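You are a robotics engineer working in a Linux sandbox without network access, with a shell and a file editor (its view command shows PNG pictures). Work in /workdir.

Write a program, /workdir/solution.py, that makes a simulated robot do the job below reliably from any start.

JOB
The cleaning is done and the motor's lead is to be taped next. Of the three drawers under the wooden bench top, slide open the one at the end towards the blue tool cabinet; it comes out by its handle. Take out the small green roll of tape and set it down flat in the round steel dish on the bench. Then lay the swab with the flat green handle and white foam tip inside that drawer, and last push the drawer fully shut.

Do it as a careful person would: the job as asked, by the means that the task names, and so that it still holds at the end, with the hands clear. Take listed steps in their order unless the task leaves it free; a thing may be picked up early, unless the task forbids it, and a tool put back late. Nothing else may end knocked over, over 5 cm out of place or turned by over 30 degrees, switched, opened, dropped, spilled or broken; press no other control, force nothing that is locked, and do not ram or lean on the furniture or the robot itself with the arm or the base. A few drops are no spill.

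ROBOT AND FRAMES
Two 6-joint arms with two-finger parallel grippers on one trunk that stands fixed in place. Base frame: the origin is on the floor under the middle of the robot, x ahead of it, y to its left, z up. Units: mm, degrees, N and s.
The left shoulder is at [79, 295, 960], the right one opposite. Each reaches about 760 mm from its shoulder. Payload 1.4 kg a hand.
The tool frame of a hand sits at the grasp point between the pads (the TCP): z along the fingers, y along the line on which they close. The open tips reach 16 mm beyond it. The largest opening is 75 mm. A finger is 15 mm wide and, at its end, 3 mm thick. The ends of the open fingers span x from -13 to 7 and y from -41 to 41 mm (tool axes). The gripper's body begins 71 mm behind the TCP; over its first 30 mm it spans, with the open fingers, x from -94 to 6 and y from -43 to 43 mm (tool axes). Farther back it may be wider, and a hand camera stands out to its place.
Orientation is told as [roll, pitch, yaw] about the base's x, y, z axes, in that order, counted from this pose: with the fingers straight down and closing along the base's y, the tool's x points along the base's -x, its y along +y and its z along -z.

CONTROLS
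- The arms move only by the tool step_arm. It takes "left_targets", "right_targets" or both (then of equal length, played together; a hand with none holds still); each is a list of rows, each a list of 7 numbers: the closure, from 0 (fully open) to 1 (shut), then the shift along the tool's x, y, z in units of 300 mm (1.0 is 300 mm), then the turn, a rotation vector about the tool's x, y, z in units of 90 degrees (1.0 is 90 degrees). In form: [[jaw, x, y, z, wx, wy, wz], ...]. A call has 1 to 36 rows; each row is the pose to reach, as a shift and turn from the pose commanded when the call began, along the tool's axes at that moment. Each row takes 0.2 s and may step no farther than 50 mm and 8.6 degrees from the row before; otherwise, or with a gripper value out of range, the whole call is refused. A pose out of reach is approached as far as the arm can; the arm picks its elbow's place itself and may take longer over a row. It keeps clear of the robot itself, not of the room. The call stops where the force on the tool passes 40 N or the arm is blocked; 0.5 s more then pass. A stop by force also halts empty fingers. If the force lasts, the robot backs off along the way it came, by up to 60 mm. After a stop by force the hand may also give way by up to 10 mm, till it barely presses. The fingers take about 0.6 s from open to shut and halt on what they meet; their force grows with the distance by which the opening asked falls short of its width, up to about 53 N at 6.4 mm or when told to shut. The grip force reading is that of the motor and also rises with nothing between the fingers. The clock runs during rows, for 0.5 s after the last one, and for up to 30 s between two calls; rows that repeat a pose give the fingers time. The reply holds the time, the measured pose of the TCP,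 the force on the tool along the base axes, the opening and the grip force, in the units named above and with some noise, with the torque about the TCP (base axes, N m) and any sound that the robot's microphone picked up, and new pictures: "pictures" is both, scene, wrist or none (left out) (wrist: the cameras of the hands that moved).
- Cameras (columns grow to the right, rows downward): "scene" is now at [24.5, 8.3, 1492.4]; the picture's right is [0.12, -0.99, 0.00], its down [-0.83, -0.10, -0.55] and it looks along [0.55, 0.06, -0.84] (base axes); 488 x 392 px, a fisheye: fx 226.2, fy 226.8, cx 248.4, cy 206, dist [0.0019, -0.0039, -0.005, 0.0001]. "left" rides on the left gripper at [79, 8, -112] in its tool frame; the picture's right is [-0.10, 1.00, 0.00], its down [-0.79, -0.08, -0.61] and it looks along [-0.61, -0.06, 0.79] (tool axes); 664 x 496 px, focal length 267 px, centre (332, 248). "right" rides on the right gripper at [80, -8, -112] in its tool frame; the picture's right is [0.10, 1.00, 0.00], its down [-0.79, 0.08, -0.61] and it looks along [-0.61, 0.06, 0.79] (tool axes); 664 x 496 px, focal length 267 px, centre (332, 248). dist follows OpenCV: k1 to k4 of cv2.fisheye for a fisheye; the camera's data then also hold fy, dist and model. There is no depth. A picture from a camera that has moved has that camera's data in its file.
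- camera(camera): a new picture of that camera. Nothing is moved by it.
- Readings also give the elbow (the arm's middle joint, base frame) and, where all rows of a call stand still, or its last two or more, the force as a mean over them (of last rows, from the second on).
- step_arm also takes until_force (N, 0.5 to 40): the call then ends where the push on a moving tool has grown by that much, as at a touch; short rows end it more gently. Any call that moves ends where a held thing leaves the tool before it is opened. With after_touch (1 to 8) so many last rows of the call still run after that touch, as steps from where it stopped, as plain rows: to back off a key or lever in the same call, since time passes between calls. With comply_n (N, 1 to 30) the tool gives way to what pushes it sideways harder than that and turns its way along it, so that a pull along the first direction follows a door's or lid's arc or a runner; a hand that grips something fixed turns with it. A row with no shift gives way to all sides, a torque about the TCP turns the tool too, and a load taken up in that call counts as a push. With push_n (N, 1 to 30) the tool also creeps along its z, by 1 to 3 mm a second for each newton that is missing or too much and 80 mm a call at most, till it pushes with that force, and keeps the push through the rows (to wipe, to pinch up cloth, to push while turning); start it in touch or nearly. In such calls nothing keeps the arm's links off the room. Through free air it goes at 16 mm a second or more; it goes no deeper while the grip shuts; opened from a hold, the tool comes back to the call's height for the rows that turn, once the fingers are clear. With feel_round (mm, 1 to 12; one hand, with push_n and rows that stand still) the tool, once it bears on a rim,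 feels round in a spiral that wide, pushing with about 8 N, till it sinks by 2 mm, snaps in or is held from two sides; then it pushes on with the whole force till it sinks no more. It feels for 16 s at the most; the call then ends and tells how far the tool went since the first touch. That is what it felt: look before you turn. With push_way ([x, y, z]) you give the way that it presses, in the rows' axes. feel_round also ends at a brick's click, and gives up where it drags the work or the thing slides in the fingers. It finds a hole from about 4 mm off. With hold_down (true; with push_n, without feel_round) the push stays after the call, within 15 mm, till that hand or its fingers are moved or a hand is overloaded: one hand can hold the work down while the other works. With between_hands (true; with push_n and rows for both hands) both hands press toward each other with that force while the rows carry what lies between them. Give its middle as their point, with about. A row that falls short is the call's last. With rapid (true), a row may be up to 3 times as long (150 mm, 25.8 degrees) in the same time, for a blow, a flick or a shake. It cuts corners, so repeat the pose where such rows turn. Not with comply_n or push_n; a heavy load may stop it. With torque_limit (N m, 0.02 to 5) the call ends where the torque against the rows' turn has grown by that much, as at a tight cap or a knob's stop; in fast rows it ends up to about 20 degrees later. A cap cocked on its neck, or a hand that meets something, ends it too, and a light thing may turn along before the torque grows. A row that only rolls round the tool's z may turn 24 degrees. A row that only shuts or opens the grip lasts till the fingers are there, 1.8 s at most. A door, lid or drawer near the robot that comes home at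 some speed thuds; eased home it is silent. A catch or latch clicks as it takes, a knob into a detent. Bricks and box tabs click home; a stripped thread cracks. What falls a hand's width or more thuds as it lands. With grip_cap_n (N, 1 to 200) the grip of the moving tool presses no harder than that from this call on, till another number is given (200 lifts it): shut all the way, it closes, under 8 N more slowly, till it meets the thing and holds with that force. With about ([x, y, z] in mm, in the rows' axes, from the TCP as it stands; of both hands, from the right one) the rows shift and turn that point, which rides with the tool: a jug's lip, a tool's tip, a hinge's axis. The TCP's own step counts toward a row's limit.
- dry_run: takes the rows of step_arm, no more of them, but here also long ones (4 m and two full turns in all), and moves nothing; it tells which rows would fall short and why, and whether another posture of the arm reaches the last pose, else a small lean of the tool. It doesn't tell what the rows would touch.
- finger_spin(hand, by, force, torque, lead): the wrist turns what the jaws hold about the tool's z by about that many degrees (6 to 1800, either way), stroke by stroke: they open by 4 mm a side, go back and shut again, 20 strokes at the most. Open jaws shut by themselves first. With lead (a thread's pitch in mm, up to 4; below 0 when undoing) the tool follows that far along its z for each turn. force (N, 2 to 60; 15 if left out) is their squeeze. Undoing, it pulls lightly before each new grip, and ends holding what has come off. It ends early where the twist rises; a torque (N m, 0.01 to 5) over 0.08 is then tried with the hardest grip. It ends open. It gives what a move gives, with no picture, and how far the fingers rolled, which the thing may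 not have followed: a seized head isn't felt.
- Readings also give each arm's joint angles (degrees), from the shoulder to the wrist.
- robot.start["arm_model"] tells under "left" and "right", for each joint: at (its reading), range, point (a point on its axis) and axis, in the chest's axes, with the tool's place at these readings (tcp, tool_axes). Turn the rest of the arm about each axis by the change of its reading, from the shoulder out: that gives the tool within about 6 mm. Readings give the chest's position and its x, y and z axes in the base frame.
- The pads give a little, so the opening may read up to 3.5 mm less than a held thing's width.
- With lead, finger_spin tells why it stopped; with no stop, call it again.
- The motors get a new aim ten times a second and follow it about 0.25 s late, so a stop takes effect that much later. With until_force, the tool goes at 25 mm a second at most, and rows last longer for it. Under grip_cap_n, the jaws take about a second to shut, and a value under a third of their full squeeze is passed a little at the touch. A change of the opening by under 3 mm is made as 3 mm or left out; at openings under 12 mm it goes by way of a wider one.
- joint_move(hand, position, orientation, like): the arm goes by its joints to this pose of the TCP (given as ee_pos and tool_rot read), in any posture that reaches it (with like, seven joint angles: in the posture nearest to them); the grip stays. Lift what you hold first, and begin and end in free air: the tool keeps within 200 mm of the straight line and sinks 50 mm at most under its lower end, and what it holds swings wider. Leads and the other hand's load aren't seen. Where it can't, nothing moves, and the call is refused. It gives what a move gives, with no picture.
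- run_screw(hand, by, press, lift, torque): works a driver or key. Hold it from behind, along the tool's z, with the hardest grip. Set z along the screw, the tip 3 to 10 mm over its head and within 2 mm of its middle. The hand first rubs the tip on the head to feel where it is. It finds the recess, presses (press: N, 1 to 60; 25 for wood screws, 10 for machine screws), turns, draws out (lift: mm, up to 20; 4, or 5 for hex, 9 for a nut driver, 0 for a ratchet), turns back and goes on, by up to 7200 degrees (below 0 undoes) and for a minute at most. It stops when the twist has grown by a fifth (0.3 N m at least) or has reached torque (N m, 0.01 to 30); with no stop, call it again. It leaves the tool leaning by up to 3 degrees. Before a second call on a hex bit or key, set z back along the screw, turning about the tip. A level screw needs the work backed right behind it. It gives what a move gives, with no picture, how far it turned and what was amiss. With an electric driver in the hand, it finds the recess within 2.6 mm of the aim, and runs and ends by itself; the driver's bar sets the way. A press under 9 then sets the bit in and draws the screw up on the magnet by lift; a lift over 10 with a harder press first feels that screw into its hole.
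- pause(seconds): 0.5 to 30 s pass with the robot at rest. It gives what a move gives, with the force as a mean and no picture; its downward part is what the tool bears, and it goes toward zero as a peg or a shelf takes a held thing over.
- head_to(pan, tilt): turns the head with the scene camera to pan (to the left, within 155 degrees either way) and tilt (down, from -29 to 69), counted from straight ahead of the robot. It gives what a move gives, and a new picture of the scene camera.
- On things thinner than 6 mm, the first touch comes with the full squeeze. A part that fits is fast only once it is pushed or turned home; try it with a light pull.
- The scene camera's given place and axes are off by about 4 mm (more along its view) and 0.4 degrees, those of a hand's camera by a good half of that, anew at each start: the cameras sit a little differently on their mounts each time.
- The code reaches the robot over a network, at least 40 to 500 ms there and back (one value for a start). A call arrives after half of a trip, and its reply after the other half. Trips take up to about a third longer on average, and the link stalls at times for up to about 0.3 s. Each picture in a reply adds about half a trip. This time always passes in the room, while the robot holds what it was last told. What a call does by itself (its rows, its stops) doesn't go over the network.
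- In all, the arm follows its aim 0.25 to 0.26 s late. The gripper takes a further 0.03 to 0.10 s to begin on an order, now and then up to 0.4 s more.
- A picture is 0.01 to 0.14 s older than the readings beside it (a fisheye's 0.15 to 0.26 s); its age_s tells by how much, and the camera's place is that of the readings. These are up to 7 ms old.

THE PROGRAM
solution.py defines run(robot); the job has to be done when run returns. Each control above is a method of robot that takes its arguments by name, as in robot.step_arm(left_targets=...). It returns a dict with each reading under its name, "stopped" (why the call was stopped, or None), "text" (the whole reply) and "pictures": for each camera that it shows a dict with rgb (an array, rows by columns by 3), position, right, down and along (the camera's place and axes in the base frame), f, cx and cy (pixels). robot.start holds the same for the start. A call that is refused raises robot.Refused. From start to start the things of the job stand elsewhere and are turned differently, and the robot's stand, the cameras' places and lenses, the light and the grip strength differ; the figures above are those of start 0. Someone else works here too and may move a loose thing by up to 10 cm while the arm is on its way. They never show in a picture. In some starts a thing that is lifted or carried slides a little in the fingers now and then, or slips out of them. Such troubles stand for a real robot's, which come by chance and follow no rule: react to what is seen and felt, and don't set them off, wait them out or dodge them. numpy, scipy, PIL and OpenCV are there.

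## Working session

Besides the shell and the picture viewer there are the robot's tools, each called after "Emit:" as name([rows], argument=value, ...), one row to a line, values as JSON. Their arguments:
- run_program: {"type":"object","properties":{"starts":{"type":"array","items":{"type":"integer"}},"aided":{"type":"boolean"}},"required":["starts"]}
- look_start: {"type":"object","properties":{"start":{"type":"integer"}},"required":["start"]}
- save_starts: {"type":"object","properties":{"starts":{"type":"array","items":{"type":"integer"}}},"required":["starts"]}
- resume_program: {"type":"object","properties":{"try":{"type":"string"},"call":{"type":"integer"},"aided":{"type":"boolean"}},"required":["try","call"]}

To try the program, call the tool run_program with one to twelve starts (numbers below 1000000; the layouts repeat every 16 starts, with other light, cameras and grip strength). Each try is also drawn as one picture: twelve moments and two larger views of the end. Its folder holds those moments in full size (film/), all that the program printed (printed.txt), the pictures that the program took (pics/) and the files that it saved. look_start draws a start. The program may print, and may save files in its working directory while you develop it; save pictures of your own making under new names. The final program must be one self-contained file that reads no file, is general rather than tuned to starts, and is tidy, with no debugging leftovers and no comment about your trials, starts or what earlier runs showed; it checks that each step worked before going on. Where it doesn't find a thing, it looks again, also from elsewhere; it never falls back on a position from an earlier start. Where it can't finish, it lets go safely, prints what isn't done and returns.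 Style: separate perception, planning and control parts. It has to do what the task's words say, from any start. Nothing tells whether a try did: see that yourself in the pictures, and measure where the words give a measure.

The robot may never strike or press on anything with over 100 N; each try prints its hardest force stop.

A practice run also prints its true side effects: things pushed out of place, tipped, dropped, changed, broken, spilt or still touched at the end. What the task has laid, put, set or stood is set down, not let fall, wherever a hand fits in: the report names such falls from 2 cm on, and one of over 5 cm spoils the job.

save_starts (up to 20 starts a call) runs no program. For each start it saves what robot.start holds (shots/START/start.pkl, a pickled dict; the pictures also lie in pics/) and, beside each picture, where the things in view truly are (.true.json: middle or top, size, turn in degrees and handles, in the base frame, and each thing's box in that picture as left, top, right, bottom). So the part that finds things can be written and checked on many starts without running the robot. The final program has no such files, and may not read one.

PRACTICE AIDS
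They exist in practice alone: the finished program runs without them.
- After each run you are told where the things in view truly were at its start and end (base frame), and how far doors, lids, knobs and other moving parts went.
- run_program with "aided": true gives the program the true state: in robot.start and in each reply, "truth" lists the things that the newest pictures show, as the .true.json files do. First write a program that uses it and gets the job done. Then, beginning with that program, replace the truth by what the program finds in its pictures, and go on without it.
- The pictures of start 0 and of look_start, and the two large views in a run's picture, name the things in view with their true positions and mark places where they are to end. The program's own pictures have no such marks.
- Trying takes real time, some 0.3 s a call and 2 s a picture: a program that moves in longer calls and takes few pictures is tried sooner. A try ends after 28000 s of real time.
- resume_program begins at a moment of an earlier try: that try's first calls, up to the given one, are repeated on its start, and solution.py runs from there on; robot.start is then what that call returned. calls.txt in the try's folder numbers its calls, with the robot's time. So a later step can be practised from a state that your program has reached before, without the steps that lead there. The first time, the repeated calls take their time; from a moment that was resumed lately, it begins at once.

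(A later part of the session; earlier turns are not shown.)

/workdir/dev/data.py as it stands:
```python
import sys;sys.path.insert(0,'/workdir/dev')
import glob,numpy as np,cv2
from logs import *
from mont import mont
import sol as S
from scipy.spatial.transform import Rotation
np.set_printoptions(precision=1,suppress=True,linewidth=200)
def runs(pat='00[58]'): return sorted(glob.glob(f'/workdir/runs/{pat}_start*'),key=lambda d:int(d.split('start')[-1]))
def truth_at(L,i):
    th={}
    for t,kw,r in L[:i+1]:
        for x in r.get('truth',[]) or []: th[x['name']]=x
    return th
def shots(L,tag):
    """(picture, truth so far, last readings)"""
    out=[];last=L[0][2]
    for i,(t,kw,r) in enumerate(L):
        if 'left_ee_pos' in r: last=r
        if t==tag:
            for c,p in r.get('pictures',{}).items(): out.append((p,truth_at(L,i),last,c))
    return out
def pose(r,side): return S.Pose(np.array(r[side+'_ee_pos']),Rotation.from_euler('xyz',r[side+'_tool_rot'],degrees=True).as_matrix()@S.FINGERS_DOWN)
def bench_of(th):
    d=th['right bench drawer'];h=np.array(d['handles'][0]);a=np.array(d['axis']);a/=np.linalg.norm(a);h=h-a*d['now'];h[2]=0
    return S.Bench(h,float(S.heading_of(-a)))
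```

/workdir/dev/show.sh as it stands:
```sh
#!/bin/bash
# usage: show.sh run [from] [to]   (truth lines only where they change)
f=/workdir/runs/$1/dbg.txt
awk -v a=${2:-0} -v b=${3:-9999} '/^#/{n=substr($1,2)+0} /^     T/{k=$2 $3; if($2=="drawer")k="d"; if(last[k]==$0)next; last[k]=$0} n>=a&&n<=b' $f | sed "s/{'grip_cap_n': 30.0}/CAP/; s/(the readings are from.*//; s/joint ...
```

```bash
cd /workdir; dev/show.sh 027_start216 76 104
```

```text
#76 t=226.8 r n=3 p=[575.2 -303.7 825.6] F=[1.6 -0.6 1.2] o=60.9 g=27.7 CAP  
     T tape [578.0 -302.0 810.0] -53.0 0
#77 t=228.6 r n=4 p=[572.0 -305.4 860.1] F=[-0.7 0.3 -4.0] o=60.9 g=27.5   
     T tape [574.0 -302.0 843.0] -53.0 1
#78 t=230.7 r n=5 p=[553.0 -303.9 892.3] F=[5.4 0.5 -2.4] o=60.9 g=28.3   
     T tape [555.0 -300.0 875.0] -52.0 2
PUT right t60.0 h15 [ 767.4 -203.6  833.3] hov[-20.5  -5.5  70. ] peek42 goal=True q=[ 6.3 77.9 31.3 11.1  7.5 -4.4]
#79 t=238.2 r n=13 p=[752.5 -211.9 926.2] F=[1.4 0.2 0.6] o=60.9 g=27.9   
     T tape [756.0 -210.0 906.0] -40.0 12
#80 pause t=240.4 [-122.7 518.1 1003.4] [1.2 -1.4 -0.2] [752.5 -211.6 925.7] [-4.1 -0.3 -0.6]
#81 camera {'camera': 'right'} 
   fit tape_outline 0.73 0.93 [ 0.  -0.3  2.3  0.1  1.2 -0.1  0.   0.   0. ]
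   fit dish_outline 0.73 0.97 [ 1.4 -0.7  0.  -1.  -0.2 -0.3  0.   0.   0. ]
   fit dish_outline 0.73 0.96 [ 0.  -0.  -0.  -0.   0.  -0.1  0.   0.   0. ]
DISH (array([ 0.9 -0.4 18.9]) array([ 0.5 -7.2 14.5])) (array([ 774.2 -201.5  812.5]) array([ 4.9 -2.3  0.1]))
#82 t=248.3 r n=9 p=[745.9 -208.4 877.6] F=[3.7 0.9 -0.9] o=60.9 g=27.8   
     T tape [750.0 -202.0 857.0] -40.0 11
#83 t=249.5 r n=1 p=[747.0 -204.5 880.5] F=[4.6 0.1 -2.0] o=60.9 g=27.6   
     T tape [752.0 -201.0 859.0] -40.0 12
#84 t=250.8 r n=1 p=[747.7 -207.4 882.5] F=[-3.4 0.7 -1.9] o=60.9 g=27.7   
     T tape [752.0 -201.0 861.0] -40.0 12
#85 pause t=252.9 [-122.8 518.1 1003.4] [0.0 -0.9 0.5] [747.8 -208.0 883.0] [2.9 0.7 -1.7]
     T tape [753.0 -202.0 862.0] -40.0 12
#86 camera {'camera': 'right'} 
   fit tape_outline 0.74 0.91 [-0.2 -0.2  0.3 -0.   0.   0.   0.   0.   0. ]
   fit dish_outline 0.63 0.9 [ 0.1  0.1 -0.1 -0.2 -0.2  0.5  0.   0.   0. ]
   fit dish_outline 0.63 0.9 [-0.   0.   0.  -0.  -0.   0.1  0.   0.   0. ]
DISH (array([-0.4 -0.3 20.3]) array([ 4.9 -8.  15. ])) (array([ 772.4 -205.7  814.1]) array([ 5.1 -2.1 -0.2]))
#87 t=260.4 r n=6 p=[744.7 -212.3 861.3] F=[-5.3 0.1 2.5] o=60.9 g=28.1   
     T tape [750.0 -206.0 842.0] -40.0 12
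#88 t=261.6 r n=1 p=[747.7 -207.9 862.2] F=[0.2 -0.6 0.7] o=60.9 g=27.9   
     T tape [753.0 -205.0 843.0] -40.0 13
     T dish [778.0 -199.0 813.0] 61.0 0
#89 t=263.0 r n=2 p=[750.4 -211.4 861.4] F=[-10.2 0.2 4.7] o=60.9 g=27.6   
     T tape [756.0 -205.0 843.0] -40.0 14
     T dish [781.0 -198.0 814.0] 61.0 0
LOWERED 14.0
SETBACK the tape did not come to rest at its place
#90 t=265.0 r n=5 p=[745.8 -208.4 877.9] F=[-2.7 -0.9 -3.2] o=60.9 g=28.1   
     T tape [751.0 -206.0 857.0] -40.0 11
     T dish [781.0 -198.0 813.0] 61.0 0
#91 t=267.7 r n=8 p=[723.2 -218.1 914.6] F=[11.0 0.7 -0.9] o=60.9 g=27.9   
     T tape [728.0 -212.0 893.0] -40.0 11
PUT right t60.0 h15 [ 767.4 -203.6  833.3] hov[-20.5  -5.5  70. ] peek42 goal=True q=[ 6.3 77.9 31.3 11.1  7.5 -4.4]
#92 t=274.9 r n=7 p=[741.5 -213.2 925.0] F=[-11.2 -0.7 -1.3] o=60.9 g=28.6   
     T tape [746.0 -211.0 906.0] -40.0 11
#93 pause t=277.1 [-122.8 518.1 1003.3] [0.5 -0.5 0.1] [741.7 -213.0 925.4] [-4.3 -0.7 -0.2]
     T tape [746.0 -211.0 906.0] -39.0 11
#94 camera {'camera': 'right'} 
   fit tape_outline 0.74 0.91 [ 0.1 -0.3 -0.2 -0.  -0.   0.   0.   0.  -0. ]
   fit dish_outline 0.76 0.99 [ 1.4 -0.7 -0.  -0.5 -0.1 -0.4  0.   0.   0. ]
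   fit dish_outline 0.77 0.97 [ 0.1 -0.  -0.   0.   0.  -0.1  0.   0.   0. ]
DISH (array([ 0.3 -0.4 19.4]) array([ 0.9 -7.3 14.8])) (array([ 779.7 -201.2  812. ]) array([ 5.  -2.3 -0. ]))
#95 t=283.2 r n=5 p=[753.9 -207.9 887.6] F=[3.3 1.4 0.4] o=60.9 g=28.3   
     T tape [759.0 -202.0 867.0] -40.0 12
#96 pause t=285.4 [-122.8 518.1 1003.3] [-0.3 -0.1 -0.2] [754.1 -207.9 887.5] [-4.4 0.3 0.8]
#97 camera {'camera': 'right'} 
   fit tape_outline 0.77 0.95 [-0.1 -0.3  0.2 -0.  -0.  -0.   0.   0.   0. ]
   fit dish_outline 0.65 0.88 [-0.   0.1 -0.1 -0.1 -0.2  0.4  0.   0.  -0. ]
   fit dish_outline 0.57 0.78 [ 0.3  0.  -0.2  0.5  0.1 -0.4  0.   0.   0. ]
DISH (array([-0.3 -0.3 20.5]) array([ 5.2 -8.3 14.7])) (array([ 781.5 -204.9  812.4]) array([ 5.4 -2.  -0.6]))
#98 t=291.3 r n=4 p=[754.7 -210.7 861.6] F=[0.1 -0.4 1.2] o=60.9 g=27.4   
     T tape [759.0 -204.0 842.0] -40.0 12
#99 t=292.5 r n=1 p=[753.2 -210.8 847.4] F=[-10.2 -1.3 0.1] o=60.9 g=28.1   
     T tape [758.0 -204.0 828.0] -40.0 11
     T dish [777.0 -200.0 813.0] 62.0 0
#100 t=293.9 r n=2 p=[754.6 -211.7 840.7] F=[-10.5 -1.0 3.5] o=60.9 g=27.4   
     T tape [759.0 -206.0 822.0] -40.0 11
     T dish [776.0 -200.0 813.0] 62.0 0
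#101 t=295.2 r n=1 p=[754.9 -212.1 840.6] F=[3.8 0.7 4.1] o=60.9 g=27.8   
#102 t=296.6 r n=2 p=[754.4 -208.8 839.8] F=[8.7 1.1 8.8] o=60.9 g=27.9   
LOWERED -5.93
#103 t=298.0 r n=2 p=[754.3 -209.8 841.7] F=[-4.1 -0.5 1.6] o=60.9 g=28.1   
#104 t=299.9 r n=3 p=[754.4 -209.4 841.9] F=[-1.0 0.8 1.5] o=72.4 g=0.0 CAP  
     T tape [761.0 -207.0 814.0] -38.0 0
     T dish [775.0 -203.0 813.0] 64.0 0
```

```bash
cd /workdir; cat src/30_plan.py
```

```text
# ======================================================================================
# Planning: clearances and paths
# ======================================================================================

TUCKED_RADIUS = 440.0


def tucked(azimuth):
    """A posture with the hand high and near its shoulder."""
    return np.array([azimuth, 8.0, 92.0, 76.0, 0.0, 0.0])


def parked(side, azimuth=130.0):
    return tucked(azimuth if side == "left" else -azimuth)


def combinations(*choices):
    """All combinations of some choices, as one array for each of these."""
    return np.array(list(product(*choices)), float).T


def box_distance(points, low, high):
    low, high = np.asarray(low, float), np.asarray(high, float)
    excess = np.abs(points - (low + high) / 2) - (high - low) / 2
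    return np.linalg.norm(np.maximum(excess, 0), axis=-1) + np.minimum(excess.max(-1), 0)


def column_distance(sideways, above):
    """Distance to an upright body, from the distances to its side and to its top."""
    return (np.hypot(np.maximum(sideways, 0), np.maximum(above, 0))
            + np.minimum(np.maximum(sideways, above), 0))


def radial_distance(points, centre):
    return np.hypot(points[..., 0] - centre[0], points[..., 1] - centre[1])


@dataclass(frozen=True)
class World:
    """What an arm has to keep clear of."""
    postures: dict
    bench: Bench = None
    opened: float = 0.0
    clutter: tuple = ()
    dish: np.ndarray = None
    mishaps: tuple = ()     # tool poses at which something went wrong

    def with_drawer_at(self, opened):
        shift = (self.opened - opened) * self.bench.inward
        return replace(self, opened=opened, clutter=(
            self.clutter[0], *(replace(patch, shift=shift) for patch in self.clutter[1:])))

    def mishap_costs(self, positions, axes):
        costs = np.zeros(positions.shape[:-1])
        for pose in self.mishaps:
            alike = np.einsum("...ij,ij->...", axes, pose.axes) > 1 + 2 * np.cos(np.radians(20.0))
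            costs += 20.0 * (alike & (np.linalg.norm(positions - pose.position, axis=-1) < 40.0))
        return costs

    def furniture_distance(self, points, working=False):
        """Distance to the bench and its drawers. What works may touch the handle and the surfaces."""
        sink = 39.0 if working else 0.0
        local = self.bench.to_bench(points)
        left, right = self.bench.span
        front = DRAWER_FRONT - self.opened
        back = BENCH_EDGE + BENCH_DEPTH
        boxes = [([left, BENCH_EDGE, BENCH_UNDERSIDE], [right, back, BENCH_TOP - sink]),
                 ([left + 20, DRAWER_FRONT, 0], [right - 20, back, BENCH_UNDERSIDE]),
                 ([left, BENCH_CLEAR_DEPTH, 0], [right, back, 1300])]
        bars = [(-self.bench.end * DRAWER_PITCH * k, 0.0) for k in (1, 2)]
        bars += [] if working else [(0.0, -self.opened)]
        boxes += [([u - HANDLE_HALF - 6, v - 6, HANDLE_Z - 6],
                   [u + HANDLE_HALF + 6, v + DRAWER_FRONT, HANDLE_Z + 6]) for u, v in bars]
        if self.opened > 0:
            outer, inner, low = DRAWER_HALF, DRAWER_INNER_HALF, DRAWER_BOTTOM
            boxes += [([-outer, front, low], [outer, front + DRAWER_PANEL, DRAWER_RIM]),
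                      ([-outer, front, low], [-inner, DRAWER_FRONT, DRAWER_RIM]),
                      ([inner, front, low], [outer, DRAWER_FRONT, DRAWER_RIM]),
                      ([-outer, front, low], [outer, DRAWER_FRONT, DRAWER_FLOOR - sink])]
        return np.min([box_distance(local, *box) for box in boxes], 0)

    def things_distance(self, points):
        distance = np.full(points.shape[:-1], np.inf)
        for patch in self.clutter:
            distance = np.minimum(distance, patch.distance(points))
        if self.dish is not None:
            rise = np.clip((points[..., 2] - BENCH_TOP) / DISH_HEIGHT, 0, 1)
            wall = DISH_FLOOR_RADIUS + rise * (DISH_RADIUS - DISH_FLOOR_RADIUS)
            distance = np.minimum(distance, column_distance(
                np.abs(radial_distance(points, self.dish) - wall) - 1,
                points[..., 2] - BENCH_TOP - DISH_HEIGHT))
        return distance

    def robot_distance(self, side, points):
        """Distance to the trunk and to the other arm."""
        other = SIDES[side == "left"]
        distances = [box_distance(points, *PLATE),
                     radial_distance(points, MAST_AT) - MAST_RADIUS,
                     column_distance(radial_distance(points, (0, 0)) - STAND_RADIUS,
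                                     points[..., 2] - PLATE[0][2])]
        distances += [column_distance(radial_distance(points, base) - 50.0,
                                      np.abs(points[..., 2] - 930.0) - 70.0)
                      for base in SHOULDER.values()]
        centres, radii = body_balls(other, self.postures[other])
        large = radii > 4.0
        centres, radii = centres[large], np.maximum(radii[large], 20.0)
        squares = ((points**2).sum(-1)[..., None] - 2 * points @ centres.T + (centres**2).sum(-1))
        distances.append((np.sqrt(np.maximum(squares, 0)) - radii - 10.0).min(-1))
        return np.min(distances, 0)

    def unseen_distance(self, side, points):
        """Distance to the rest of the room: away from the bench, an arm stays drawn in."""
        left, right = self.bench.span
        in_work_place = -box_distance(self.bench.to_bench(points), [left - 200, -650, 0],
                                      [right + 200, BENCH_DEPTH, 2500])
        return np.maximum(in_work_place, TUCKED_RADIUS - radial_distance(points, SHOULDER[side]))

    def clearances(self, side, postures, opening=FULL_OPENING, load=None, working=False):
        """Least distances of the arm, of the fingers and of a held thing to anything else."""
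        joints, positions, axes = arm_frames(side, postures)
        links, link_radii = arm_balls(joints)
        hand, hand_radii = place_balls(hand_balls(side), positions, axes)
        body = np.concatenate([links[:, 3:], hand], 1)
        body_radii = np.concatenate([link_radii[3:], hand_radii])
        far, far_radii = body[:, 10:], body_radii[10:]
        to_upper_arm = (np.linalg.norm(far[:, :, None] - links[:, None, :6], axis=-1)
                        - far_radii[:, None] - link_radii[:6]).min((1, 2))

        def least(points, radii, may_touch):
            distance = np.minimum(self.robot_distance(side, points), self.things_distance(points))
            if self.bench is not None:
                distance = np.min([distance, self.furniture_distance(points, may_touch),
                                   self.unseen_distance(side, points)], 0)
            return (distance - radii).min(1)

        arm = np.minimum(least(body, body_radii, False), to_upper_arm)
        fingers = least(*place_balls(finger_balls(opening), positions, axes), working)
        held = np.full(len(arm), np.inf)
        if load is not None:
            held = least(*place_balls(load, positions, axes), working)
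        return arm, fingers, held


@dataclass(frozen=True)
class Router:
    """Finds clear ways for one arm."""
    world: World
    side: str
    opening: float = FULL_OPENING
    load: np.ndarray = None
    margin: float = 32.0

    def clearance(self, postures):
        return np.min(self.world.clearances(self.side, postures, self.opening, self.load), 0)

    @staticmethod
    def between(start, end):
        count = int(np.abs(end - start).max() / 2.0) + 2
        return np.linspace(start, end, count)

    def is_clear(self, path, ends):
        """Whether a path keeps the margin; next to its ends it may be as tight as they are."""
        needed = np.full(len(path), self.margin)
        for posture, room in ends:
            away = np.abs(path - posture).max(1)
            needed = np.minimum(needed, room - 3.0 + 0.5 * away)
        return bool(np.all(self.clearance(path) >= needed))

    def straight(self, poses):
        """Postures along straight lines through poses, or None where one is out of reach."""
        parts = []
        for start, end in zip(poses, poses[1:]):
            distance, angle = start.gap(end)
            count = int(max(distance / 10.0, angle / 2.0)) + 2
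            postures, room = solve_postures(self.side, *start.towards(end, np.linspace(0, 1, count)))
            tightest = room[1:-1].min(initial=np.inf)
            if tightest < min(6.0, *room[[0, -1]]) - 0.5 or np.abs(np.diff(postures, axis=0)).max() > 20:
                return None
            parts.append(postures)
        return np.vstack(parts)

    def direct(self, start, goal, ends):
        """A clear path that is straight for the tool or for the joints, perhaps higher up, or None."""
        first, last = pose_at(self.side, start), pose_at(self.side, goal)
        level = max(first.position[2], last.position[2])
        for lift in (None, 0.0, 50.0, 120.0):
            raised = [] if lift is None else [
                pose.shifted(UP * (level + lift - pose.position[2])) for pose in (first, last)]
            if all(room_at(self.side, pose) > 6.0 for pose in raised):
                path = self.straight([first, *raised, last])
                if path is not None and self.is_clear(path, ends):
                    return path
            stops = [bounded(posture_for(self.side, pose), 32.0) for pose in raised]
            corners = bounded([start, *stops, goal])
            path = np.vstack([self.between(a, b) for a, b in zip(corners, corners[1:])])
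            if self.is_clear(path, ends):
                return path
        return None

    def route(self, start, goal):
        """A clear path of postures: direct, by way of a tucked posture, or on a detour."""
        ends = [(posture, self.clearance(posture)[0]) for posture in (start, goal)]
        for stops in ([], [tucked(goal[0])], [tucked(start[0])]):
            corners = [start, *stops, goal]
            legs = [self.direct(a, b, ends) for a, b in zip(corners, corners[1:])]
            if all(leg is not None for leg in legs):
                return np.vstack(legs)
        return self.detour(start, goal, ends)

    def detour(self, start, goal, ends):
        """Grows a tree from each end until they meet, then cuts the corners."""
        random = np.random.default_rng(0)
        low = np.maximum(np.minimum(start, goal) - 50, POSTURE_MIN + 4)
        high = np.minimum(np.maximum(start, goal) + 50, POSTURE_MAX - 4)
        low[2] = max(low[2], 25.0)
        trees = [[[start]], [[goal]]]

        def nearest(tree, posture):
            return min(tree, key=lambda branch: np.linalg.norm(branch[-1] - posture))

        def joins(a, b):
            return self.is_clear(self.between(a, b), ends)

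        for count in range(900):
            grown, other = trees[count % 2], trees[1 - count % 2]
            aim = random.uniform(low, high)
            branch = nearest(grown, aim)
            step = branch[-1] + unit(aim - branch[-1]) * random.uniform(8.0, 45.0)
            step = bounded(np.clip(step, low, high))
            if not joins(branch[-1], step):
                continue
            grown.append(branch + [step])
            opposite = nearest(other, step)
            if joins(step, opposite[-1]):
                corners = branch + [step] + opposite[::-1]
                return self.shortened(corners[::-1] if count % 2 else corners, joins, random)
        return None

    def shortened(self, corners, joins, random):
        path = np.vstack([self.between(a, b) for a, b in zip(corners, corners[1:])])
        for _ in range(60):
            i, j = np.sort(random.integers(0, len(path), 2))
            if j - i > 2 and joins(path[i], path[j]):
                path = np.vstack([path[:i], self.between(path[i], path[j]), path[j + 1:]])
        return path


# ======================================================================================
# Planning: the drawer
# ======================================================================================

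HANDLE_OPENING, HANDLE_DEPTH, HANDLE_BACK_OFF, HANDLE_LOOK = 44.0, 4.0, 40.0, 70.0
TRAVELS, FULL_TRAVEL = (310.0, 290.0, 270.0, 250.0, 230.0), 328.0


def look_distance(opened):
    """How far from the handle a hand looks at it; an open drawer leaves less room."""
    return np.interp(opened, (0.0, 200.0), (HANDLE_LOOK, HANDLE_BACK_OFF))


@dataclass(frozen=True)
class Stroke:
    """A grip on the handle, told for the shut drawer, and how far out it is to leave the drawer."""
    side: str
    shut: Pose
    goal: float

    def pose(self, bench, opened):
        return self.shut.shifted(-opened * bench.inward)


def stroke_scores(world, side, positions, axes, goal):
    """The least room and clearance of grips on the handle, as they come, slide and leave."""
    stops = [(opened, 0.0) for opened in np.linspace(world.opened, goal, 5)]
    stops += [(opened, look_distance(opened)) for opened in (world.opened, goal)]
    score = np.full(len(axes), np.inf)
    for opened, back in stops:
        moved = positions - opened * world.bench.inward - back * axes[:, :, 2]
        postures, room = solve_postures(side, moved, axes)
        live = (room > 5.0) & (score > 0)
        score[~live] = -1.0
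        if live.any():
            arm, fingers, _ = replace(world, opened=opened).clearances(
                side, postures[live], HANDLE_OPENING, working=True)
            score[live] = np.min([score[live], room[live], arm - 14.0, 5.0 * fingers], 0)
    return score


def clears_stand(bench, opened):
    front = np.linspace(-1, 1, 9)[:, None] * [DRAWER_HALF, 0, 0] + [0, DRAWER_FRONT - opened, 0]
    return radial_distance(bench.to_base(front), (0, 0)).min() > STAND_RADIUS + 40


def plan_stroke(world, goals):
    """A grip on the handle that goes with the drawer to one of the goals, the farther the better."""
    bench = world.bench
    tilt, roll, swing = combinations(range(35, 80, 5), (-90, 90), range(-50, 51, 10))
    axes = tool_axes(bench.heading, tilt) @ turn("z", roll) @ turn("y", swing)
    positions = bench.handle(0.0) + HANDLE_DEPTH * axes[:, :, 2]
    along_bar = axes @ CAMERA_AXIS @ bench.axes[:, 0]
    flaws = (0.1 * np.abs(swing) + 0.3 * np.abs(tilt - 60) + 20.0 * along_bar**2
             + world.mishap_costs(positions, axes))
    best = (-np.inf, None)
    for side, goal in product(SIDES, (goal for goal in goals if clears_stand(bench, goal))):
        score = stroke_scores(world, side, positions, axes, goal)
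        beyond = positions + (18.0 - min(world.opened, goal)) * bench.inward - 12.0 * UP
        spare = solve_postures(side, beyond, axes)[1]
        merit = (np.minimum(score, 20.0) + (1.5 if goal else 3.0) * np.minimum(spare, 5.0)
                 + 0.25 * abs(goal - world.opened) - flaws)
        merit = np.where(score > 0, merit, -np.inf)
        index = merit.argmax()
        if merit[index] > best[0]:
            best = merit[index], Stroke(side, Pose(positions[index], axes[index]), goal)
    if best[1] is None:
        raise Setback("no arm can slide the drawer")
< truncated lines 317-394 >
...      return height * UP - 0.7 * max(height - STRAIGHT_RISE, 0) * on_top * ahead

    def rate(self, side):
        """For one arm, the cost of each tool pose and the least height above it that is clear."""
        positions, axes = self.positions.reshape(-1, 3), self.axes.reshape(-1, 3, 3)
        postures, room = solve_postures(side, positions, axes)
        cost = (tightness(room, 24.0) + 0.06 * np.abs(np.tile(TILTS, len(self.places)))
                + 0.015 * np.abs(postures[:, 4:]).sum(1))
        hover = np.zeros(len(cost))
        live = np.flatnonzero(room > 3.0)
        for height in (0.0, STRAIGHT_RISE, *HOVERS):
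            if not len(live):
                break
            rise = self.rise(live, height)
            postures, room = solve_postures(side, positions[live] + rise, axes[live])
            working = height <= STRAIGHT_RISE
            arm, fingers, _ = self.world.clearances(side, postures, self.opening, working=working)
            held = self.held_clearance(live, rise, working)
            clear = (room > 1.0) & (arm > 1.0) & (fingers > -3.0) & (held > -3.0)
            if working:
                cost[live] += (tightness(arm, 26.0)
                               + tightness(fingers + 3.0, 26.0 if self.marks is None else 13.0)
                               + 0.5 * np.maximum((self.margin or 0.0) - held, 0))
            if height == STRAIGHT_RISE and not self.is_goal:
                cost[live] += 25.0 * np.maximum(0.9 - self.share_seen(live, rise), 0)
            ready = clear & (not working) & (np.min([arm, fingers, held], 0) > 22.0)
            ready[ready] = self.share_seen(live[ready], rise[ready]) >= (0.5 if self.is_goal else 0.8)
            hover[live[ready]] = height
            live = live[clear & ~ready]
        shape = self.positions.shape[:2]
        return np.where(hover > 0, cost + 0.02 * hover, np.inf).reshape(shape), hover.reshape(shape)

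    def spread(self, points, indices):
        """Points of the thing at the places of these tool poses."""
        place = indices // len(TILTS)
        return self.places[place, None] + points @ np.swapaxes(turn("z", self.headings[place]), 1, 2)

    def held_clearance(self, indices, rise, working):
        if not self.is_goal:
            return np.full(len(indices), np.inf)
        points = self.spread(self.thing.balls[:, :3], indices) + rise[:, None]
        distance = np.minimum(self.world.furniture_distance(points, working),
                              self.world.things_distance(points))
        return (distance - self.thing.balls[:, 3]).min(1)

    def share_seen(self, indices, rise):
        """How much of the marks the hand's camera sees; at the goal, the load hides the farther part."""
        if self.marks is None or not len(indices):
            return np.ones(len(indices))
        return share_in_sight(self.world, self.spread(self.marks, indices),
                              self.positions.reshape(-1, 3)[indices] + rise,
                              self.axes.reshape(-1, 3, 3)[indices], -2.0, 21.0 if self.is_goal else 50.0)

    def cheapest(self, surcharge):
        """The station that costs least, with a surcharge by arm, place and tilt."""
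        total = self.cost + surcharge
        side, place, tilt = np.unravel_index(total.argmin(), total.shape)
        index = np.array([place * len(TILTS) + tilt])
        hover = self.rise(index, self.hover[side, place, tilt])[0]
        peeks = np.outer(np.arange(self.thing.headroom, hover[2], 8.0), UP)
        peek = next((rise for rise in peeks if self.share_seen(index, rise)[0] > 0.85), hover)
        tool = Pose(self.positions[place, tilt], self.axes[place, tilt])
        return Station(SIDES[side], tool, TILTS[tilt], self.places[place], hover, peek,
                       self.is_goal, total.min())


def taking_stations(world, thing, pose):
    """A long thing may be gripped off its middle, or askew: the pads turn it straight."""
    if thing.is_round:
        return Stations(world, thing, pose.position, HEADINGS)
    along, askew, about = combinations(range(-45, 46, 15), range(-36, 37, 12), (0, 180))
    costs = 0.02 * askew**2 + 0.4 * np.abs(along) + 30.0 * (along > 20)
    return Stations(world, thing, pose.position + np.outer(along, pose.axes[:, 0]),
                    heading_of(pose.axes[:, 0]) + askew + about, costs)


def dish_stations(world):
    """In the middle of the dish if it can be, else nearer to the robot."""
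    nearer, headings = combinations((0, 5, 10), HEADINGS)
    shoulder = min(SHOULDER.values(), key=lambda base: radial_distance(base, world.dish))
    places = (world.dish + np.outer(nearer, direction(heading_of(shoulder - world.dish)))
              + (DISH_FLOOR + TAPE.rest) * UP)
    rim = circle(DISH_RADIUS, DISH_HEIGHT - DISH_FLOOR - TAPE.rest, 16)
    return Stations(world, TAPE, places, headings, 0.3 * nearer, margin=5.0, landmark=rim)


def drawer_floor(world, thing, step):
    """A grid of places for a thing on the part of the drawer's floor that is pulled out."""
    front = DRAWER_FRONT + DRAWER_PANEL - world.opened
    grid = product(np.arange(-160.0, 161.0, step), np.arange(front + 48, -30.0, step))
    return world.bench.to_base(np.reshape([(u, v, DRAWER_FLOOR + thing.rest) for u, v in grid], (-1, 3)))


def free_space(world, thing, places, headings):
    points = places[:, None] + thing.balls[:, :3] @ np.swapaxes(turn("z", headings), 1, 2)
    distance = np.minimum(world.furniture_distance(points, True), world.things_distance(points))
    return (distance - thing.balls[:, 3]).min(1)


def drawer_stations(world, thing):
    """On the freest parts of the drawer's floor, at each of some distances from each shoulder."""
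    grid = drawer_floor(world, thing, 15.0)
    places = np.repeat(grid, len(HEADINGS) // 2, 0)
    headings = np.tile(HEADINGS[HEADINGS < 180], len(grid)) + world.bench.heading
    free = np.minimum(free_space(world, thing, places, headings), 36.0)
    merit = free + np.random.default_rng(0).uniform(0, 10, len(free))
    best = set()
    for base, (near, far) in product(SHOULDER.values(), zip(REACH_BANDS, REACH_BANDS[1:])):
        reach = radial_distance(places, base)
        band = np.flatnonzero((free > 3.0) & (reach >= near) & (reach < far))
        best.update(band[np.argsort(-merit[band])[:16]])
    if not best:
        raise Setback(f"the drawer has no room for the {thing.name}")
    best, about, banks = combinations(best, (0, 180), (0, -30, 30)).astype(int)
    return Stations(world, thing, places[best], headings[best] + about, 0.25 * np.abs(banks),
                    margin=36.0, banks=banks)


def resting_places(world, thing):
    """Free places near each arm and near both: on the bench top, for the tape also in the drawer."""
    left, right = world.bench.span
    grid = product(np.arange(left + 75, right - 74, 45.0), np.arange(BENCH_EDGE + 46, 340.0, 45.0))
    on_top = world.bench.to_base([(u, v, BENCH_TOP + thing.rest) for u, v in grid])
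    surfaces = [(on_top[world.clutter[0].is_in_sight(on_top, 70.0)], 7, 25.0)]
    surfaces += [(drawer_floor(world, thing, 12.0), 2, 9.0)] if thing.is_round else []
    chosen = []
    for places, count, margin in surfaces:
        free = np.min([free_space(world, thing, places, np.full(len(places), heading))
                       for heading in (0.0, 45.0, 90.0, 135.0)], 0)
        places = places[free > margin]
        reaches = [radial_distance(places, base) for base in SHOULDER.values()]
        for miss in (*(np.abs(reach - 450.0) for reach in reaches), np.maximum(*reaches)):
            chosen += list(places[np.argsort(miss)[:count]])
    return np.unique(np.reshape(chosen, (-1, 3)), axis=0)


class Itinerary:
    """How a thing gets to its goal: with one grip if that does well, else by way of rests,
    where another grip or the other arm takes over."""

    def __init__(self, world, thing):
        world = replace(world, postures={side: parked(side) for side in SIDES})
        self.world, self.thing = world, thing
        goal = dish_stations(world) if thing is TAPE else drawer_stations(world, thing)
        self.ends = [(goal, np.zeros((len(goal.places), 1)))]

    def slant_costs(self, taken_at):
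        """By the tool's tilt at taking and at setting down."""
        slant = np.abs(np.subtract.outer(taken_at, TILTS)) / self.thing.most_slant
        return np.where(slant <= 1.0, 14.0 * slant**2, np.inf)

    def costs_in_hand(self):
        """The cost still to come, by the arm that holds the thing and the tilt it was taken at."""
        setting = np.min([(stations.cost + onward).min(1) for stations, onward in self.ends], 0)
        return (self.slant_costs(TILTS) + setting[:, None, :]).min(2)

    def add_rests(self):
        """Lets a leg also end at a rest, at the cost of taking the thing on from there."""
        places, count = resting_places(self.world, self.thing), len(HEADINGS)
        if len(self.ends) > 1 or not len(places):
            return
        headings = np.tile(HEADINGS, len(places))
        rests = Stations(self.world, self.thing, np.repeat(places, count, 0), headings)
        alike = count if self.thing.is_round else 2
        for _ in range(2):
            taking = (rests.cost + self.costs_in_hand()[:, None]).min((0, 2))
            taking = taking.reshape(len(places), alike, -1)
            onward = np.broadcast_to(taking.min(1, keepdims=True), taking.shape)
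            self.ends[1:] = [(rests, REST_COST + onward.reshape(-1, 1))]

    def settle(self, choose):
        """The chosen station or None; rests are weighed only where going straight is costly."""
        station = choose()
        if station.cost > REST_COST + 22.0:
            self.add_rests()
            station = choose()
        return station if np.isfinite(station.cost) else None

    def taking(self, pose):
        """The station at which to take the thing where it lies, or None."""
        takes = taking_stations(self.world, self.thing, pose)
        return self.settle(lambda: takes.cheapest(self.costs_in_hand()[:, None]))

    def setting(self, side, taken_at):
        """The station at which to set the thing down, or None."""
        other_arm = np.where(np.array(SIDES) == side, 0, np.inf)
        surcharge = other_arm[:, None, None] + self.slant_costs(taken_at)
        return self.settle(lambda: min(
            (stations.cheapest(surcharge + onward) for stations, onward in self.ends),
            key=lambda station: station.cost))


def plan_access(world, thing, pose, station):
    """A stroke after which a thing in the drawer is clearly easier to take than now, or None."""
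    least, stroke = station.cost - 5.0 if station else np.inf, None
    if pose.position[2] > DRAWER_RIM or least < AWKWARD_COST:
        return None
    for goal in (FULL_TRAVEL, max(world.opened - 35.0, min(TRAVELS))):
        if abs(goal - world.opened) <= 10.0:
            continue
        moved = pose.shifted((world.opened - goal) * world.bench.inward)
        other = Itinerary(world.with_drawer_at(goal), thing).taking(moved)
        if other and other.cost < least:
            with suppress(Setback):
                stroke, least = plan_stroke(world, [goal]), other.cost
    return stroke


def within_reach(side, tool, slack=0.0):
    """The pose drawn back by at most the slack, and then tilted further, until the arm reaches it."""
    back = direction(heading_of(SHOULDER[side] - tool.position))
    for more in np.arange(0.0, 20.0):
        drawn = min(2.0 * more, slack)
        pose = Pose(tool.position + drawn * back,
                    rotation_matrix((more - drawn / 2.0) * np.cross(UP, back)) @ tool.axes)
        if room_at(side, pose) > 3.0:
            return pose
    return tool


def first_look(world, station, thing, pose):
    """A posture at or near a station's hover in which the thing lies well inside the hand's picture."""
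    back, up, nod = combinations((0, 20, 40, 60), (0, 25, 50), (0, 10, 20))
    heading = heading_of(station.tool.axes[:, 1]) - 90.0
    hover = station.tool.position + station.hover
    positions = hover - np.outer(back, direction(heading)) + np.outer(up, UP)
    axes = tool_axes(heading, station.tilt - nod)
    postures, room = solve_postures(station.side, positions, axes)
    clear = (room > 6.0) & (np.min(world.clearances(station.side, postures, thing.opening), 0) > 22.0)
    seen = share_in_sight(world, pose.place(thing.marks), positions, axes, 6.0, 45.0)
    cost = 0.03 * (back + up) + 0.08 * nod - 10.0 * seen
    return postures[np.where(clear | (back + up + nod == 0), cost, np.inf).argmin()]


def taking_pose(station, planned, sighting):
    """The station's tool pose, carried over from the thing's planned pose to where it is sighted."""
    spin = sighting.pose.axes @ planned.axes.T
    return within_reach(station.side, Pose(
        sighting.pose.position + spin @ (station.tool.position - planned.position),
        sighting.skew @ spin @ station.tool.axes))


def straightened(pose, station):
    """The pose of a thing once the pads have turned it straight about the station's place."""
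    spin = turn("z", wrap(heading_of(station.tool.axes[:, 1]) - heading_of(pose.axes[:, 1]), 180.0))
    return pose.turned(spin, station.place)


def setting_pose(station, thing, hold, shift, skew, slack):
    """The tool pose at which a held thing just meets the surface at the station's place, as shifted."""
    axes = station.tool.axes
    lowest = (hold.place(thing.balls[:, :3]) @ axes[2] - thing.balls[:, 3]).min()
    position = station.place - axes @ hold.position
    position[2] = max(station.place[2] - thing.rest - lowest, station.tool.position[2])
    return within_reach(station.side, Pose(position + shift, skew @ axes), slack)


def above_dish(station, aim):
    """The pose over the aim in which the tape clears the rim and the camera still looks down on it."""
    camera = station.tool.place(CAMERA_AT)[2] - BENCH_TOP
    rise = max(DISH_HEIGHT + 12.0, DISH_HEIGHT + 30.0 - camera)
    return within_reach(station.side, aim.shifted(rise * UP), 6.0)


def plan_lookout(world, place):
    """An arm and a posture in which its camera looks at a place from well above it."""
    heading, tilt, back, height = combinations(HEADINGS, (20, 35, 50), (0, 70, 140), (900, 980))
    axes = tool_axes(heading, tilt)
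    positions = place * [1, 1, 0] - back[:, None] * direction(heading) + np.outer(height, UP)
    sight_lines = np.einsum("ni,nij->nj", place - positions, axes) - CAMERA_AT
    off_centre = np.abs(np.degrees(np.arctan2(-sight_lines[:, 0], sight_lines[:, 2])) - 15.0)
    best = (np.inf, None)
    for side in SIDES:
        postures, room = solve_postures(side, positions, axes)
        clear = (room > 15.0) & (np.min(world.clearances(side, postures), 0) > 35.0)
        cost = np.where(clear, off_centre + 0.05 * back + 0.05 * np.abs(postures[:, 5]), np.inf)
        if cost.min() < best[0]:
            best = cost.min(), (side, postures[cost.argmin()])
    return best[1]
```

```bash
cd /workdir; dev/show.sh 027_start3 80 112
```

```text
#80 t=192.3 l n=2 p=[474.5 -190.6 732.5] F=[7.4 -5.2 0.6] o=75.0 g=0.1   
     T drawer 309.2
     T tape [477.0 -182.0 677.0] -162.0 0
#81 t=193.1 l n=1 p=[473.3 -190.4 734.7] F=[-7.0 9.2 2.1] o=75.0 g=0.0   
     T drawer 309.3
#82 pause t=194.9 [473.3 -190.4 734.7] [-4.7 8.6 2.0] [-122.2 -519.0 1004.1] [1.3 1.0 -0.8]
#83 camera {'camera': 'left'} 
   fit tape_outline 0.69 0.91 [-0.1 -0.5 -0.5 -0.6 -0.2 -0.8  0.   0.   0. ]
SEEN tape [ 469.4 -198.4  691.4] 0.1 [-6.3 -7.5 -8.8]
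#84 t=197.8 l n=4 p=[473.4 -193.7 740.9] F=[-7.6 10.9 2.6] o=75.0 g=0.0   
     T drawer 309.4
#85 t=198.8 l n=2 p=[472.9 -194.9 742.5] F=[7.5 -6.2 -0.1] o=74.7 g=0.1   
     T drawer 309.7
     T tape [477.0 -183.0 677.0] -162.0 0
#86 t=199.8 l n=2 p=[471.7 -194.7 739.5] F=[-2.1 6.2 2.5] o=74.7 g=0.2   
     T drawer 310.9
     T tape [476.0 -183.0 677.0] -162.0 0
#87 t=200.8 l n=2 p=[473.5 -196.7 741.0] F=[-6.8 10.4 4.7] o=74.7 g=0.1   
     T drawer 311.0
     T tape [476.0 -184.0 677.0] -162.0 0
#88 pause t=202.6 [472.6 -196.3 739.5] [-3.6 9.2 3.2] [-122.3 -519.0 1004.1] [1.2 0.6 -0.4]
#89 camera {'camera': 'left'} 
   fit tape_outline 0.71 0.91 [-0.2  0.  -0.2 -0.1 -0.3 -0.6  0.   0.   0. ]
SEEN tape [ 468.4 -201.5  690.8] 0.1 [-6.7 -7.5 -9.1]
#90 t=205.8 l n=5 p=[471.3 -196.0 740.8] F=[7.9 -6.4 -0.9] o=74.7 g=0.0   
     T drawer 312.0
     T tape [475.0 -184.0 677.0] -162.0 0
#91 t=207.2 l n=2 p=[471.6 -196.5 740.5] F=[-3.9 7.9 2.2] o=74.7 g=0.1   
     T drawer 312.1
#92 t=208.1 l n=1 p=[470.6 -198.6 735.4] F=[11.2 -10.8 -3.1] o=74.7 g=0.1   
     T drawer 315.7
     T tape [473.0 -187.0 677.0] -162.0 0
#93 t=208.8 l n=1 p=[468.3 -196.2 734.3] F=[-5.7 9.5 1.3] o=74.7 g=0.1   
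     T drawer 316.2
     T tape [472.0 -187.0 677.0] -162.0 0
#94 t=209.6 l n=1 p=[469.8 -198.2 733.1] F=[-7.3 11.8 2.3] o=74.7 g=0.2   
     T drawer 316.8
     T tape [472.0 -188.0 677.0] -162.0 0
#95 t=210.6 l n=2 p=[469.4 -198.3 720.7] F=[6.2 -7.4 -1.9] o=75.0 g=0.1   
     T drawer 320.9
     T tape [469.0 -190.0 677.0] -162.0 0
#96 t=211.6 l n=2 p=[469.6 -199.0 720.1] F=[-7.8 13.5 3.7] o=74.7 g=0.1   
     T drawer 321.0
     T tape [469.0 -191.0 677.0] -162.0 0
#97 t=212.4 l n=1 p=[469.8 -200.7 718.2] F=[4.3 -1.3 3.8] o=74.7 g=0.1   
     T drawer 321.8
     T tape [470.0 -193.0 678.0] -162.0 0
#98 t=213.4 l n=2 p=[469.2 -200.8 717.7] F=[1.7 1.6 3.5] o=74.7 g=0.0   
     T drawer 322.1
#99 t=214.7 l n=2 p=[469.5 -201.3 717.3] F=[-6.6 11.1 5.7] o=74.7 g=0.0   
     T drawer 322.2
     T tape [470.0 -194.0 678.0] -162.0 0
OFFSET 18.57 [13.5 -0.5 22.8]
SETBACK the fingers came down beside the tape
#100 t=216.2 l n=5 p=[460.3 -193.2 724.1] F=[-1.2 3.9 -1.9] o=75.0 g=0.0   
     T drawer 322.9
     T tape [469.0 -194.0 677.0] -162.0 0
#101 t=217.7 l n=4 p=[458.2 -199.1 771.6] F=[9.6 -13.2 -3.2] o=75.0 g=0.0   
     T drawer 323.0
#102 t=225.7 l n=36 p=[114.6 662.8 985.0] F=[1.6 7.2 2.2] o=75.0 g=0.2   
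#103 t=228.5 l n=11 p=[-124.0 520.1 1000.7] F=[-1.3 2.1 0.8] o=75.0 g=0.1   
#104 head_to {'pan': 8.128628765665479 'tilt': 55.0} 
OPENED 323.23
LOCATED tape [ 479.  -194.5  677. ] 0.0 [666.8 399.8 800. ]
TAKE right t-5.0 h15 [ 477.8 -194.8  686.1] hov[  0.   0. 110.] peek106 goal=False q=[14.2 72.7 58.7 53.6 -0.1 -0.8]
#105 t=243.1 r n=31 p=[484.4 -193.9 834.6] F=[-7.4 -1.7 0.3] o=73.2 g=0.1   
#106 pause t=244.9 [-123.9 519.6 1000.6] [-1.7 2.6 0.2] [484.5 -193.9 834.7] [-5.9 -1.4 -0.5]
#107 camera {'camera': 'right'} 
   fit tape_outline 0.78 1.0 [ 0.6 -0.6 -0.  -1.4 -0.2  1.   0.   0.   0. ]
SEEN tape [ 462.5 -196.8  680.4] 0.0 [ 2.1 -2.1 -0.1]
#108 t=249.3 r n=12 p=[460.3 -198.0 798.8] F=[10.2 2.6 -2.3] o=73.2 g=0.0   
#109 pause t=251.1 [-124.0 519.5 1000.7] [-1.5 2.3 -0.2] [460.1 -198.4 798.7] [5.2 1.9 -0.6]
#110 camera {'camera': 'right'} 
   fit tape_outline 0.69 0.87 [-0.2 -0.5 -0.2  0.  -0.  -0.1  0.   0.   0. ]
SEEN tape [ 462.7 -196.9  679.8] 0.0 [ 1.6 -3.1 -0.4]
#111 t=253.9 r n=6 p=[458.0 -197.4 722.6] F=[-8.1 -2.7 2.1] o=73.2 g=0.0   
#112 t=254.9 r n=2 p=[465.0 -197.9 715.0] F=[-1.4 -0.3 0.6] o=73.2 g=0.1   
```

```bash
cd /workdir; dev/show.sh 027_start143 50 72
```

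```text
#50 t=126.0 r n=1 p=[399.6 -144.8 814.8] F=[3.9 1.6 8.4] o=59.6 g=27.8   
     T tape [403.0 -149.0 811.0] -16.0 3
LOWERED -4.76
#51 t=127.0 r n=2 p=[398.4 -145.2 816.5] F=[-6.4 -3.2 -0.6] o=59.6 g=27.1   
     T tape [403.0 -149.0 811.0] -16.0 2
#52 t=129.2 r n=3 p=[398.5 -145.1 816.6] F=[0.1 0.3 0.1] o=73.4 g=0.0 CAP  
     T tape [404.0 -149.0 809.0] -16.0 0
#53 t=130.6 r n=4 p=[400.4 -146.0 854.1] F=[0.9 0.2 -3.1] o=73.4 g=0.1   
#54 t=132.2 r n=5 p=[406.7 -136.3 903.3] F=[-0.8 -1.4 -2.3] o=73.4 g=0.0   
#55 t=140.6 r n=26 p=[-60.3 -562.7 1010.4] F=[-2.5 -3.7 2.7] o=73.4 g=0.0   
#56 t=142.2 r n=5 p=[-121.3 -518.5 1004.9] F=[0.7 0.5 0.5] o=73.4 g=0.1   
#57 head_to {'pan': 1.4004880706265321 'tilt': 55.0} 
OPENED 306.61
LOCATED tape [ 398.3 -149.3  809.5] 0.0 [ 745.3 -107.8  800. ]
TAKE right t50.0 h30 [ 391.3 -153.4  815. ] hov[-16.3  -9.4  70. ] peek34 goal=False q=[ 21.6  12.1 150.1 -31.8   6.5  -5.4]
#58 t=157.1 r n=25 p=[404.6 -229.3 900.5] F=[1.9 1.0 -1.7] o=73.4 g=0.0   
     T tape [409.0 -173.0 810.0] -15.0 0
#59 t=158.7 r n=5 p=[380.9 -162.2 896.6] F=[1.4 -0.3 -1.1] o=73.4 g=0.1   
     T tape [419.0 -215.0 809.0] -21.0 0
#60 pause t=160.4 [-122.4 518.4 1003.7] [1.2 -0.7 1.1] [380.9 -162.2 896.6] [1.6 -0.5 -0.6]
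#61 camera {'camera': 'right'} 
   fit tape_outline 0.06 0.13 [-0.6  0.8 -1.2  0.7 -0.8  0.2  0.   0.   0. ]
   fit tape_outline 0.15 0.38 [-0.9  0.5 -2.1  2.8 -0.5 -1.  -0.3  2.7  0. ]
SETBACK the tape is not where it was
#62 t=171.6 r n=25 p=[-67.1 -565.5 990.0] F=[0.6 -1.0 0.1] o=73.4 g=0.0   
#63 t=173.2 r n=5 p=[-120.5 -518.0 1004.4] F=[1.6 1.4 -0.6] o=73.4 g=0.2   
#64 head_to {'pan': 1.4004880706265321 'tilt': 55.0} 
OPENED 306.61
LOCATED tape [ 412.9 -215.7  809.5] 0.0 [ 744.9 -107.8  800. ]
TAKE right t50.0 h15 [ 405.  -217.8  815. ] hov[-18.1  -4.9  70. ] peek34 goal=False q=[ 12.8  10.7 152.1 -32.8   1.7  -1.4]
#65 t=189.5 r n=28 p=[394.9 -222.2 896.4] F=[2.9 -0.8 2.8] o=73.4 g=0.0   
#66 pause t=191.3 [-122.4 518.4 1003.5] [0.1 0.3 0.5] [395.0 -222.1 896.5] [2.3 -0.1 0.2]
#67 camera {'camera': 'right'} 
   fit tape_outline 0.47 0.75 [ 0.6 -0.9  0.   0.3  0.2 -1.3  0.   0.   0. ]
SEEN tape [ 417.3 -212.5  817.1] -0.0 [ 2.1 -3.2  0.2]
#68 t=196.1 r n=9 p=[407.9 -215.4 856.1] F=[-0.4 0.3 1.7] o=73.4 g=0.1   
#69 pause t=197.8 [-122.4 518.4 1003.4] [0.7 0.8 -0.6] [407.5 -214.8 855.3] [-0.2 -1.2 1.9]
#70 camera {'camera': 'right'} 
   fit tape_outline 0.45 0.77 [-0.3  0.1  0.1  0.5  0.2 -0.1  0.   0.   0. ]
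SEEN tape [ 420.8 -210.5  815.2] -0.0 [ 1.4 -3.   0.3]
#71 t=200.2 r n=2 p=[418.3 -211.5 859.9] F=[-3.0 -1.6 1.3] o=73.4 g=0.2   
#72 t=201.2 r n=2 p=[410.5 -212.3 851.9] F=[-1.9 -1.6 1.9] o=73.4 g=0.0   
```

```bash
cd /workdir; sed -n 44,52p runs/027_start209/calls.txt | cut -c1-900; cat dev/t29.py; python3 dev/t29.py 027_start209 42 50; cat dev/build.sh; ls runs/027_start209
```

```text
44 107.5 s step_arm
45 109.4 s pause
46 109.6 s camera
47 115.2 s step_arm
48 116.0 s step_arm
49 118.6 s step_arm
50 119.8 s joint_move
51 122.3 s step_arm
52 124.2 s pause
from data import *
from sol import *
import pickle
np.set_printoptions(precision=1,suppress=True,linewidth=200)
d='/workdir/runs/'+sys.argv[1];a,b=int(sys.argv[2]),int(sys.argv[3])
J=pickle.load(open(d+'/joints.pkl','rb'));L=log(d)
for n,side,q0,c0,q1,c1,r,o,k in J:
    if a<=n<=b:
        th=truth_at(L,n);B=bench_of(th)
        print(n,side[0],k,'q',q1,'c-q',c1-q1,'dq',q1-q0,'cmd',pose_at(side,c1).position,'at',pose_at(side,q1).position,'bench',B.to_bench(pose_at(side,q1).position))
if len(sys.argv)>4:
    n=int(sys.argv[4]);th=truth_at(L,n);B=bench_of(th)
    for k,t in th.items():
        if 'centre' in t: print(k,B.to_bench(t['centre']),t.get('size'))
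    e=[x for x in J if x[0]==n][0];side=e[1];c=pose_at(side,e[3])
    rows=[x for x in L if x[1].get('n')==n][0][1][side+'_targets']
    W=World({s:parked(s) for s in SIDES},B,th['right bench drawer']['now'])
    for row in rows:
        p=Pose(c.place(np.array(row[1:4])*300),c.axes@rotation_matrix(np.array(row[4:])*90));q=posture_for(side,p)
        print(B.to_bench(p.position),q,np.ravel(W.clearances(side,q,12)))
    print(np.ravel(W.clearances(side,e[4],12)))
42 l 6 q [ -15.    33.4  135.4   16.5   35.4 -107.1] c-q [ 0.3 -0.9  0.2  0.4 -0.5 -0.1] dq [ 0.1 -7.5  1.2  7.4 -0.5 -0.7] cmd [330.  291.9 720.6] at [329.9 291.9 717.5] bench [  59.5 -145.2  717.5]
43 l 6 q [ -14.8   25.3  134.3   25.    35.  -106.8] c-q [ 0.1 -0.8 -0.4  0.3 -0.4  0.2] dq [ 0.2 -8.2 -1.2  8.5 -0.4  0.3] cmd [339.7 288.5 759.7] at [335.5 290.1 755.6] bench [  56.9 -140.   755.6]
44 l 24 q [-20.7  61.5  37.5  34.1   4.5  -4.4] c-q [ 0.1  0.8 -1.2  0.6 -0.6  0.5] dq [ -5.8  36.2 -96.8   9.1 -30.5 102.4] cmd [671.4  79.7 909.1] at [670.4  80.  911.1] bench [-31.4 245.4 911.1]
47 l 7 q [-21.3  70.4  30.1  26.4   3.7  -2.3] c-q [-0.2  1.1 -2.3  1.1 -0.5  0.5] dq [-0.6  9.2 -7.6 -7.4 -0.9  2.2] cmd [702.7  55.4 883.2] at [702.4  59.4 882.8] bench [-39.5 282.6 882.8]
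48 l 1 q [-21.2  72.7  30.1  28.1   3.4  -2.1] c-q [0. 0. 0. 0. 0. 0.] dq [ 0.1  2.2 -0.   1.7 -0.3  0.2] cmd [694.2  63.  852.5] at [694.2  63.  852.5] bench [-36.2 274.2 852.5]
49 l 9 q [-20.6  58.2  40.9  31.9   4.7  -4.5] c-q [ 0.2  2.4 -3.   2.6  0.1 -0.2] dq [  0.6 -14.5  10.8   3.8   1.3  -2.4] cmd [669.8  84.4 916.9] at [670.3  81.6 929.6] bench [-32.5 244.2 929.6]
#!/bin/bash
cd /workdir; cat src/*.py dev/spy.py dev/harness.py > solution.py; (cat src/*.py; echo; echo 'def dbg(*a): pass'; echo 'PARKED={s:parked(s) for s in SIDES}') > dev/sol.py
calls.txt
dbg.txt
film
film.png
joints.pkl
log.pkl
pics
printed.txt
solution.py
```

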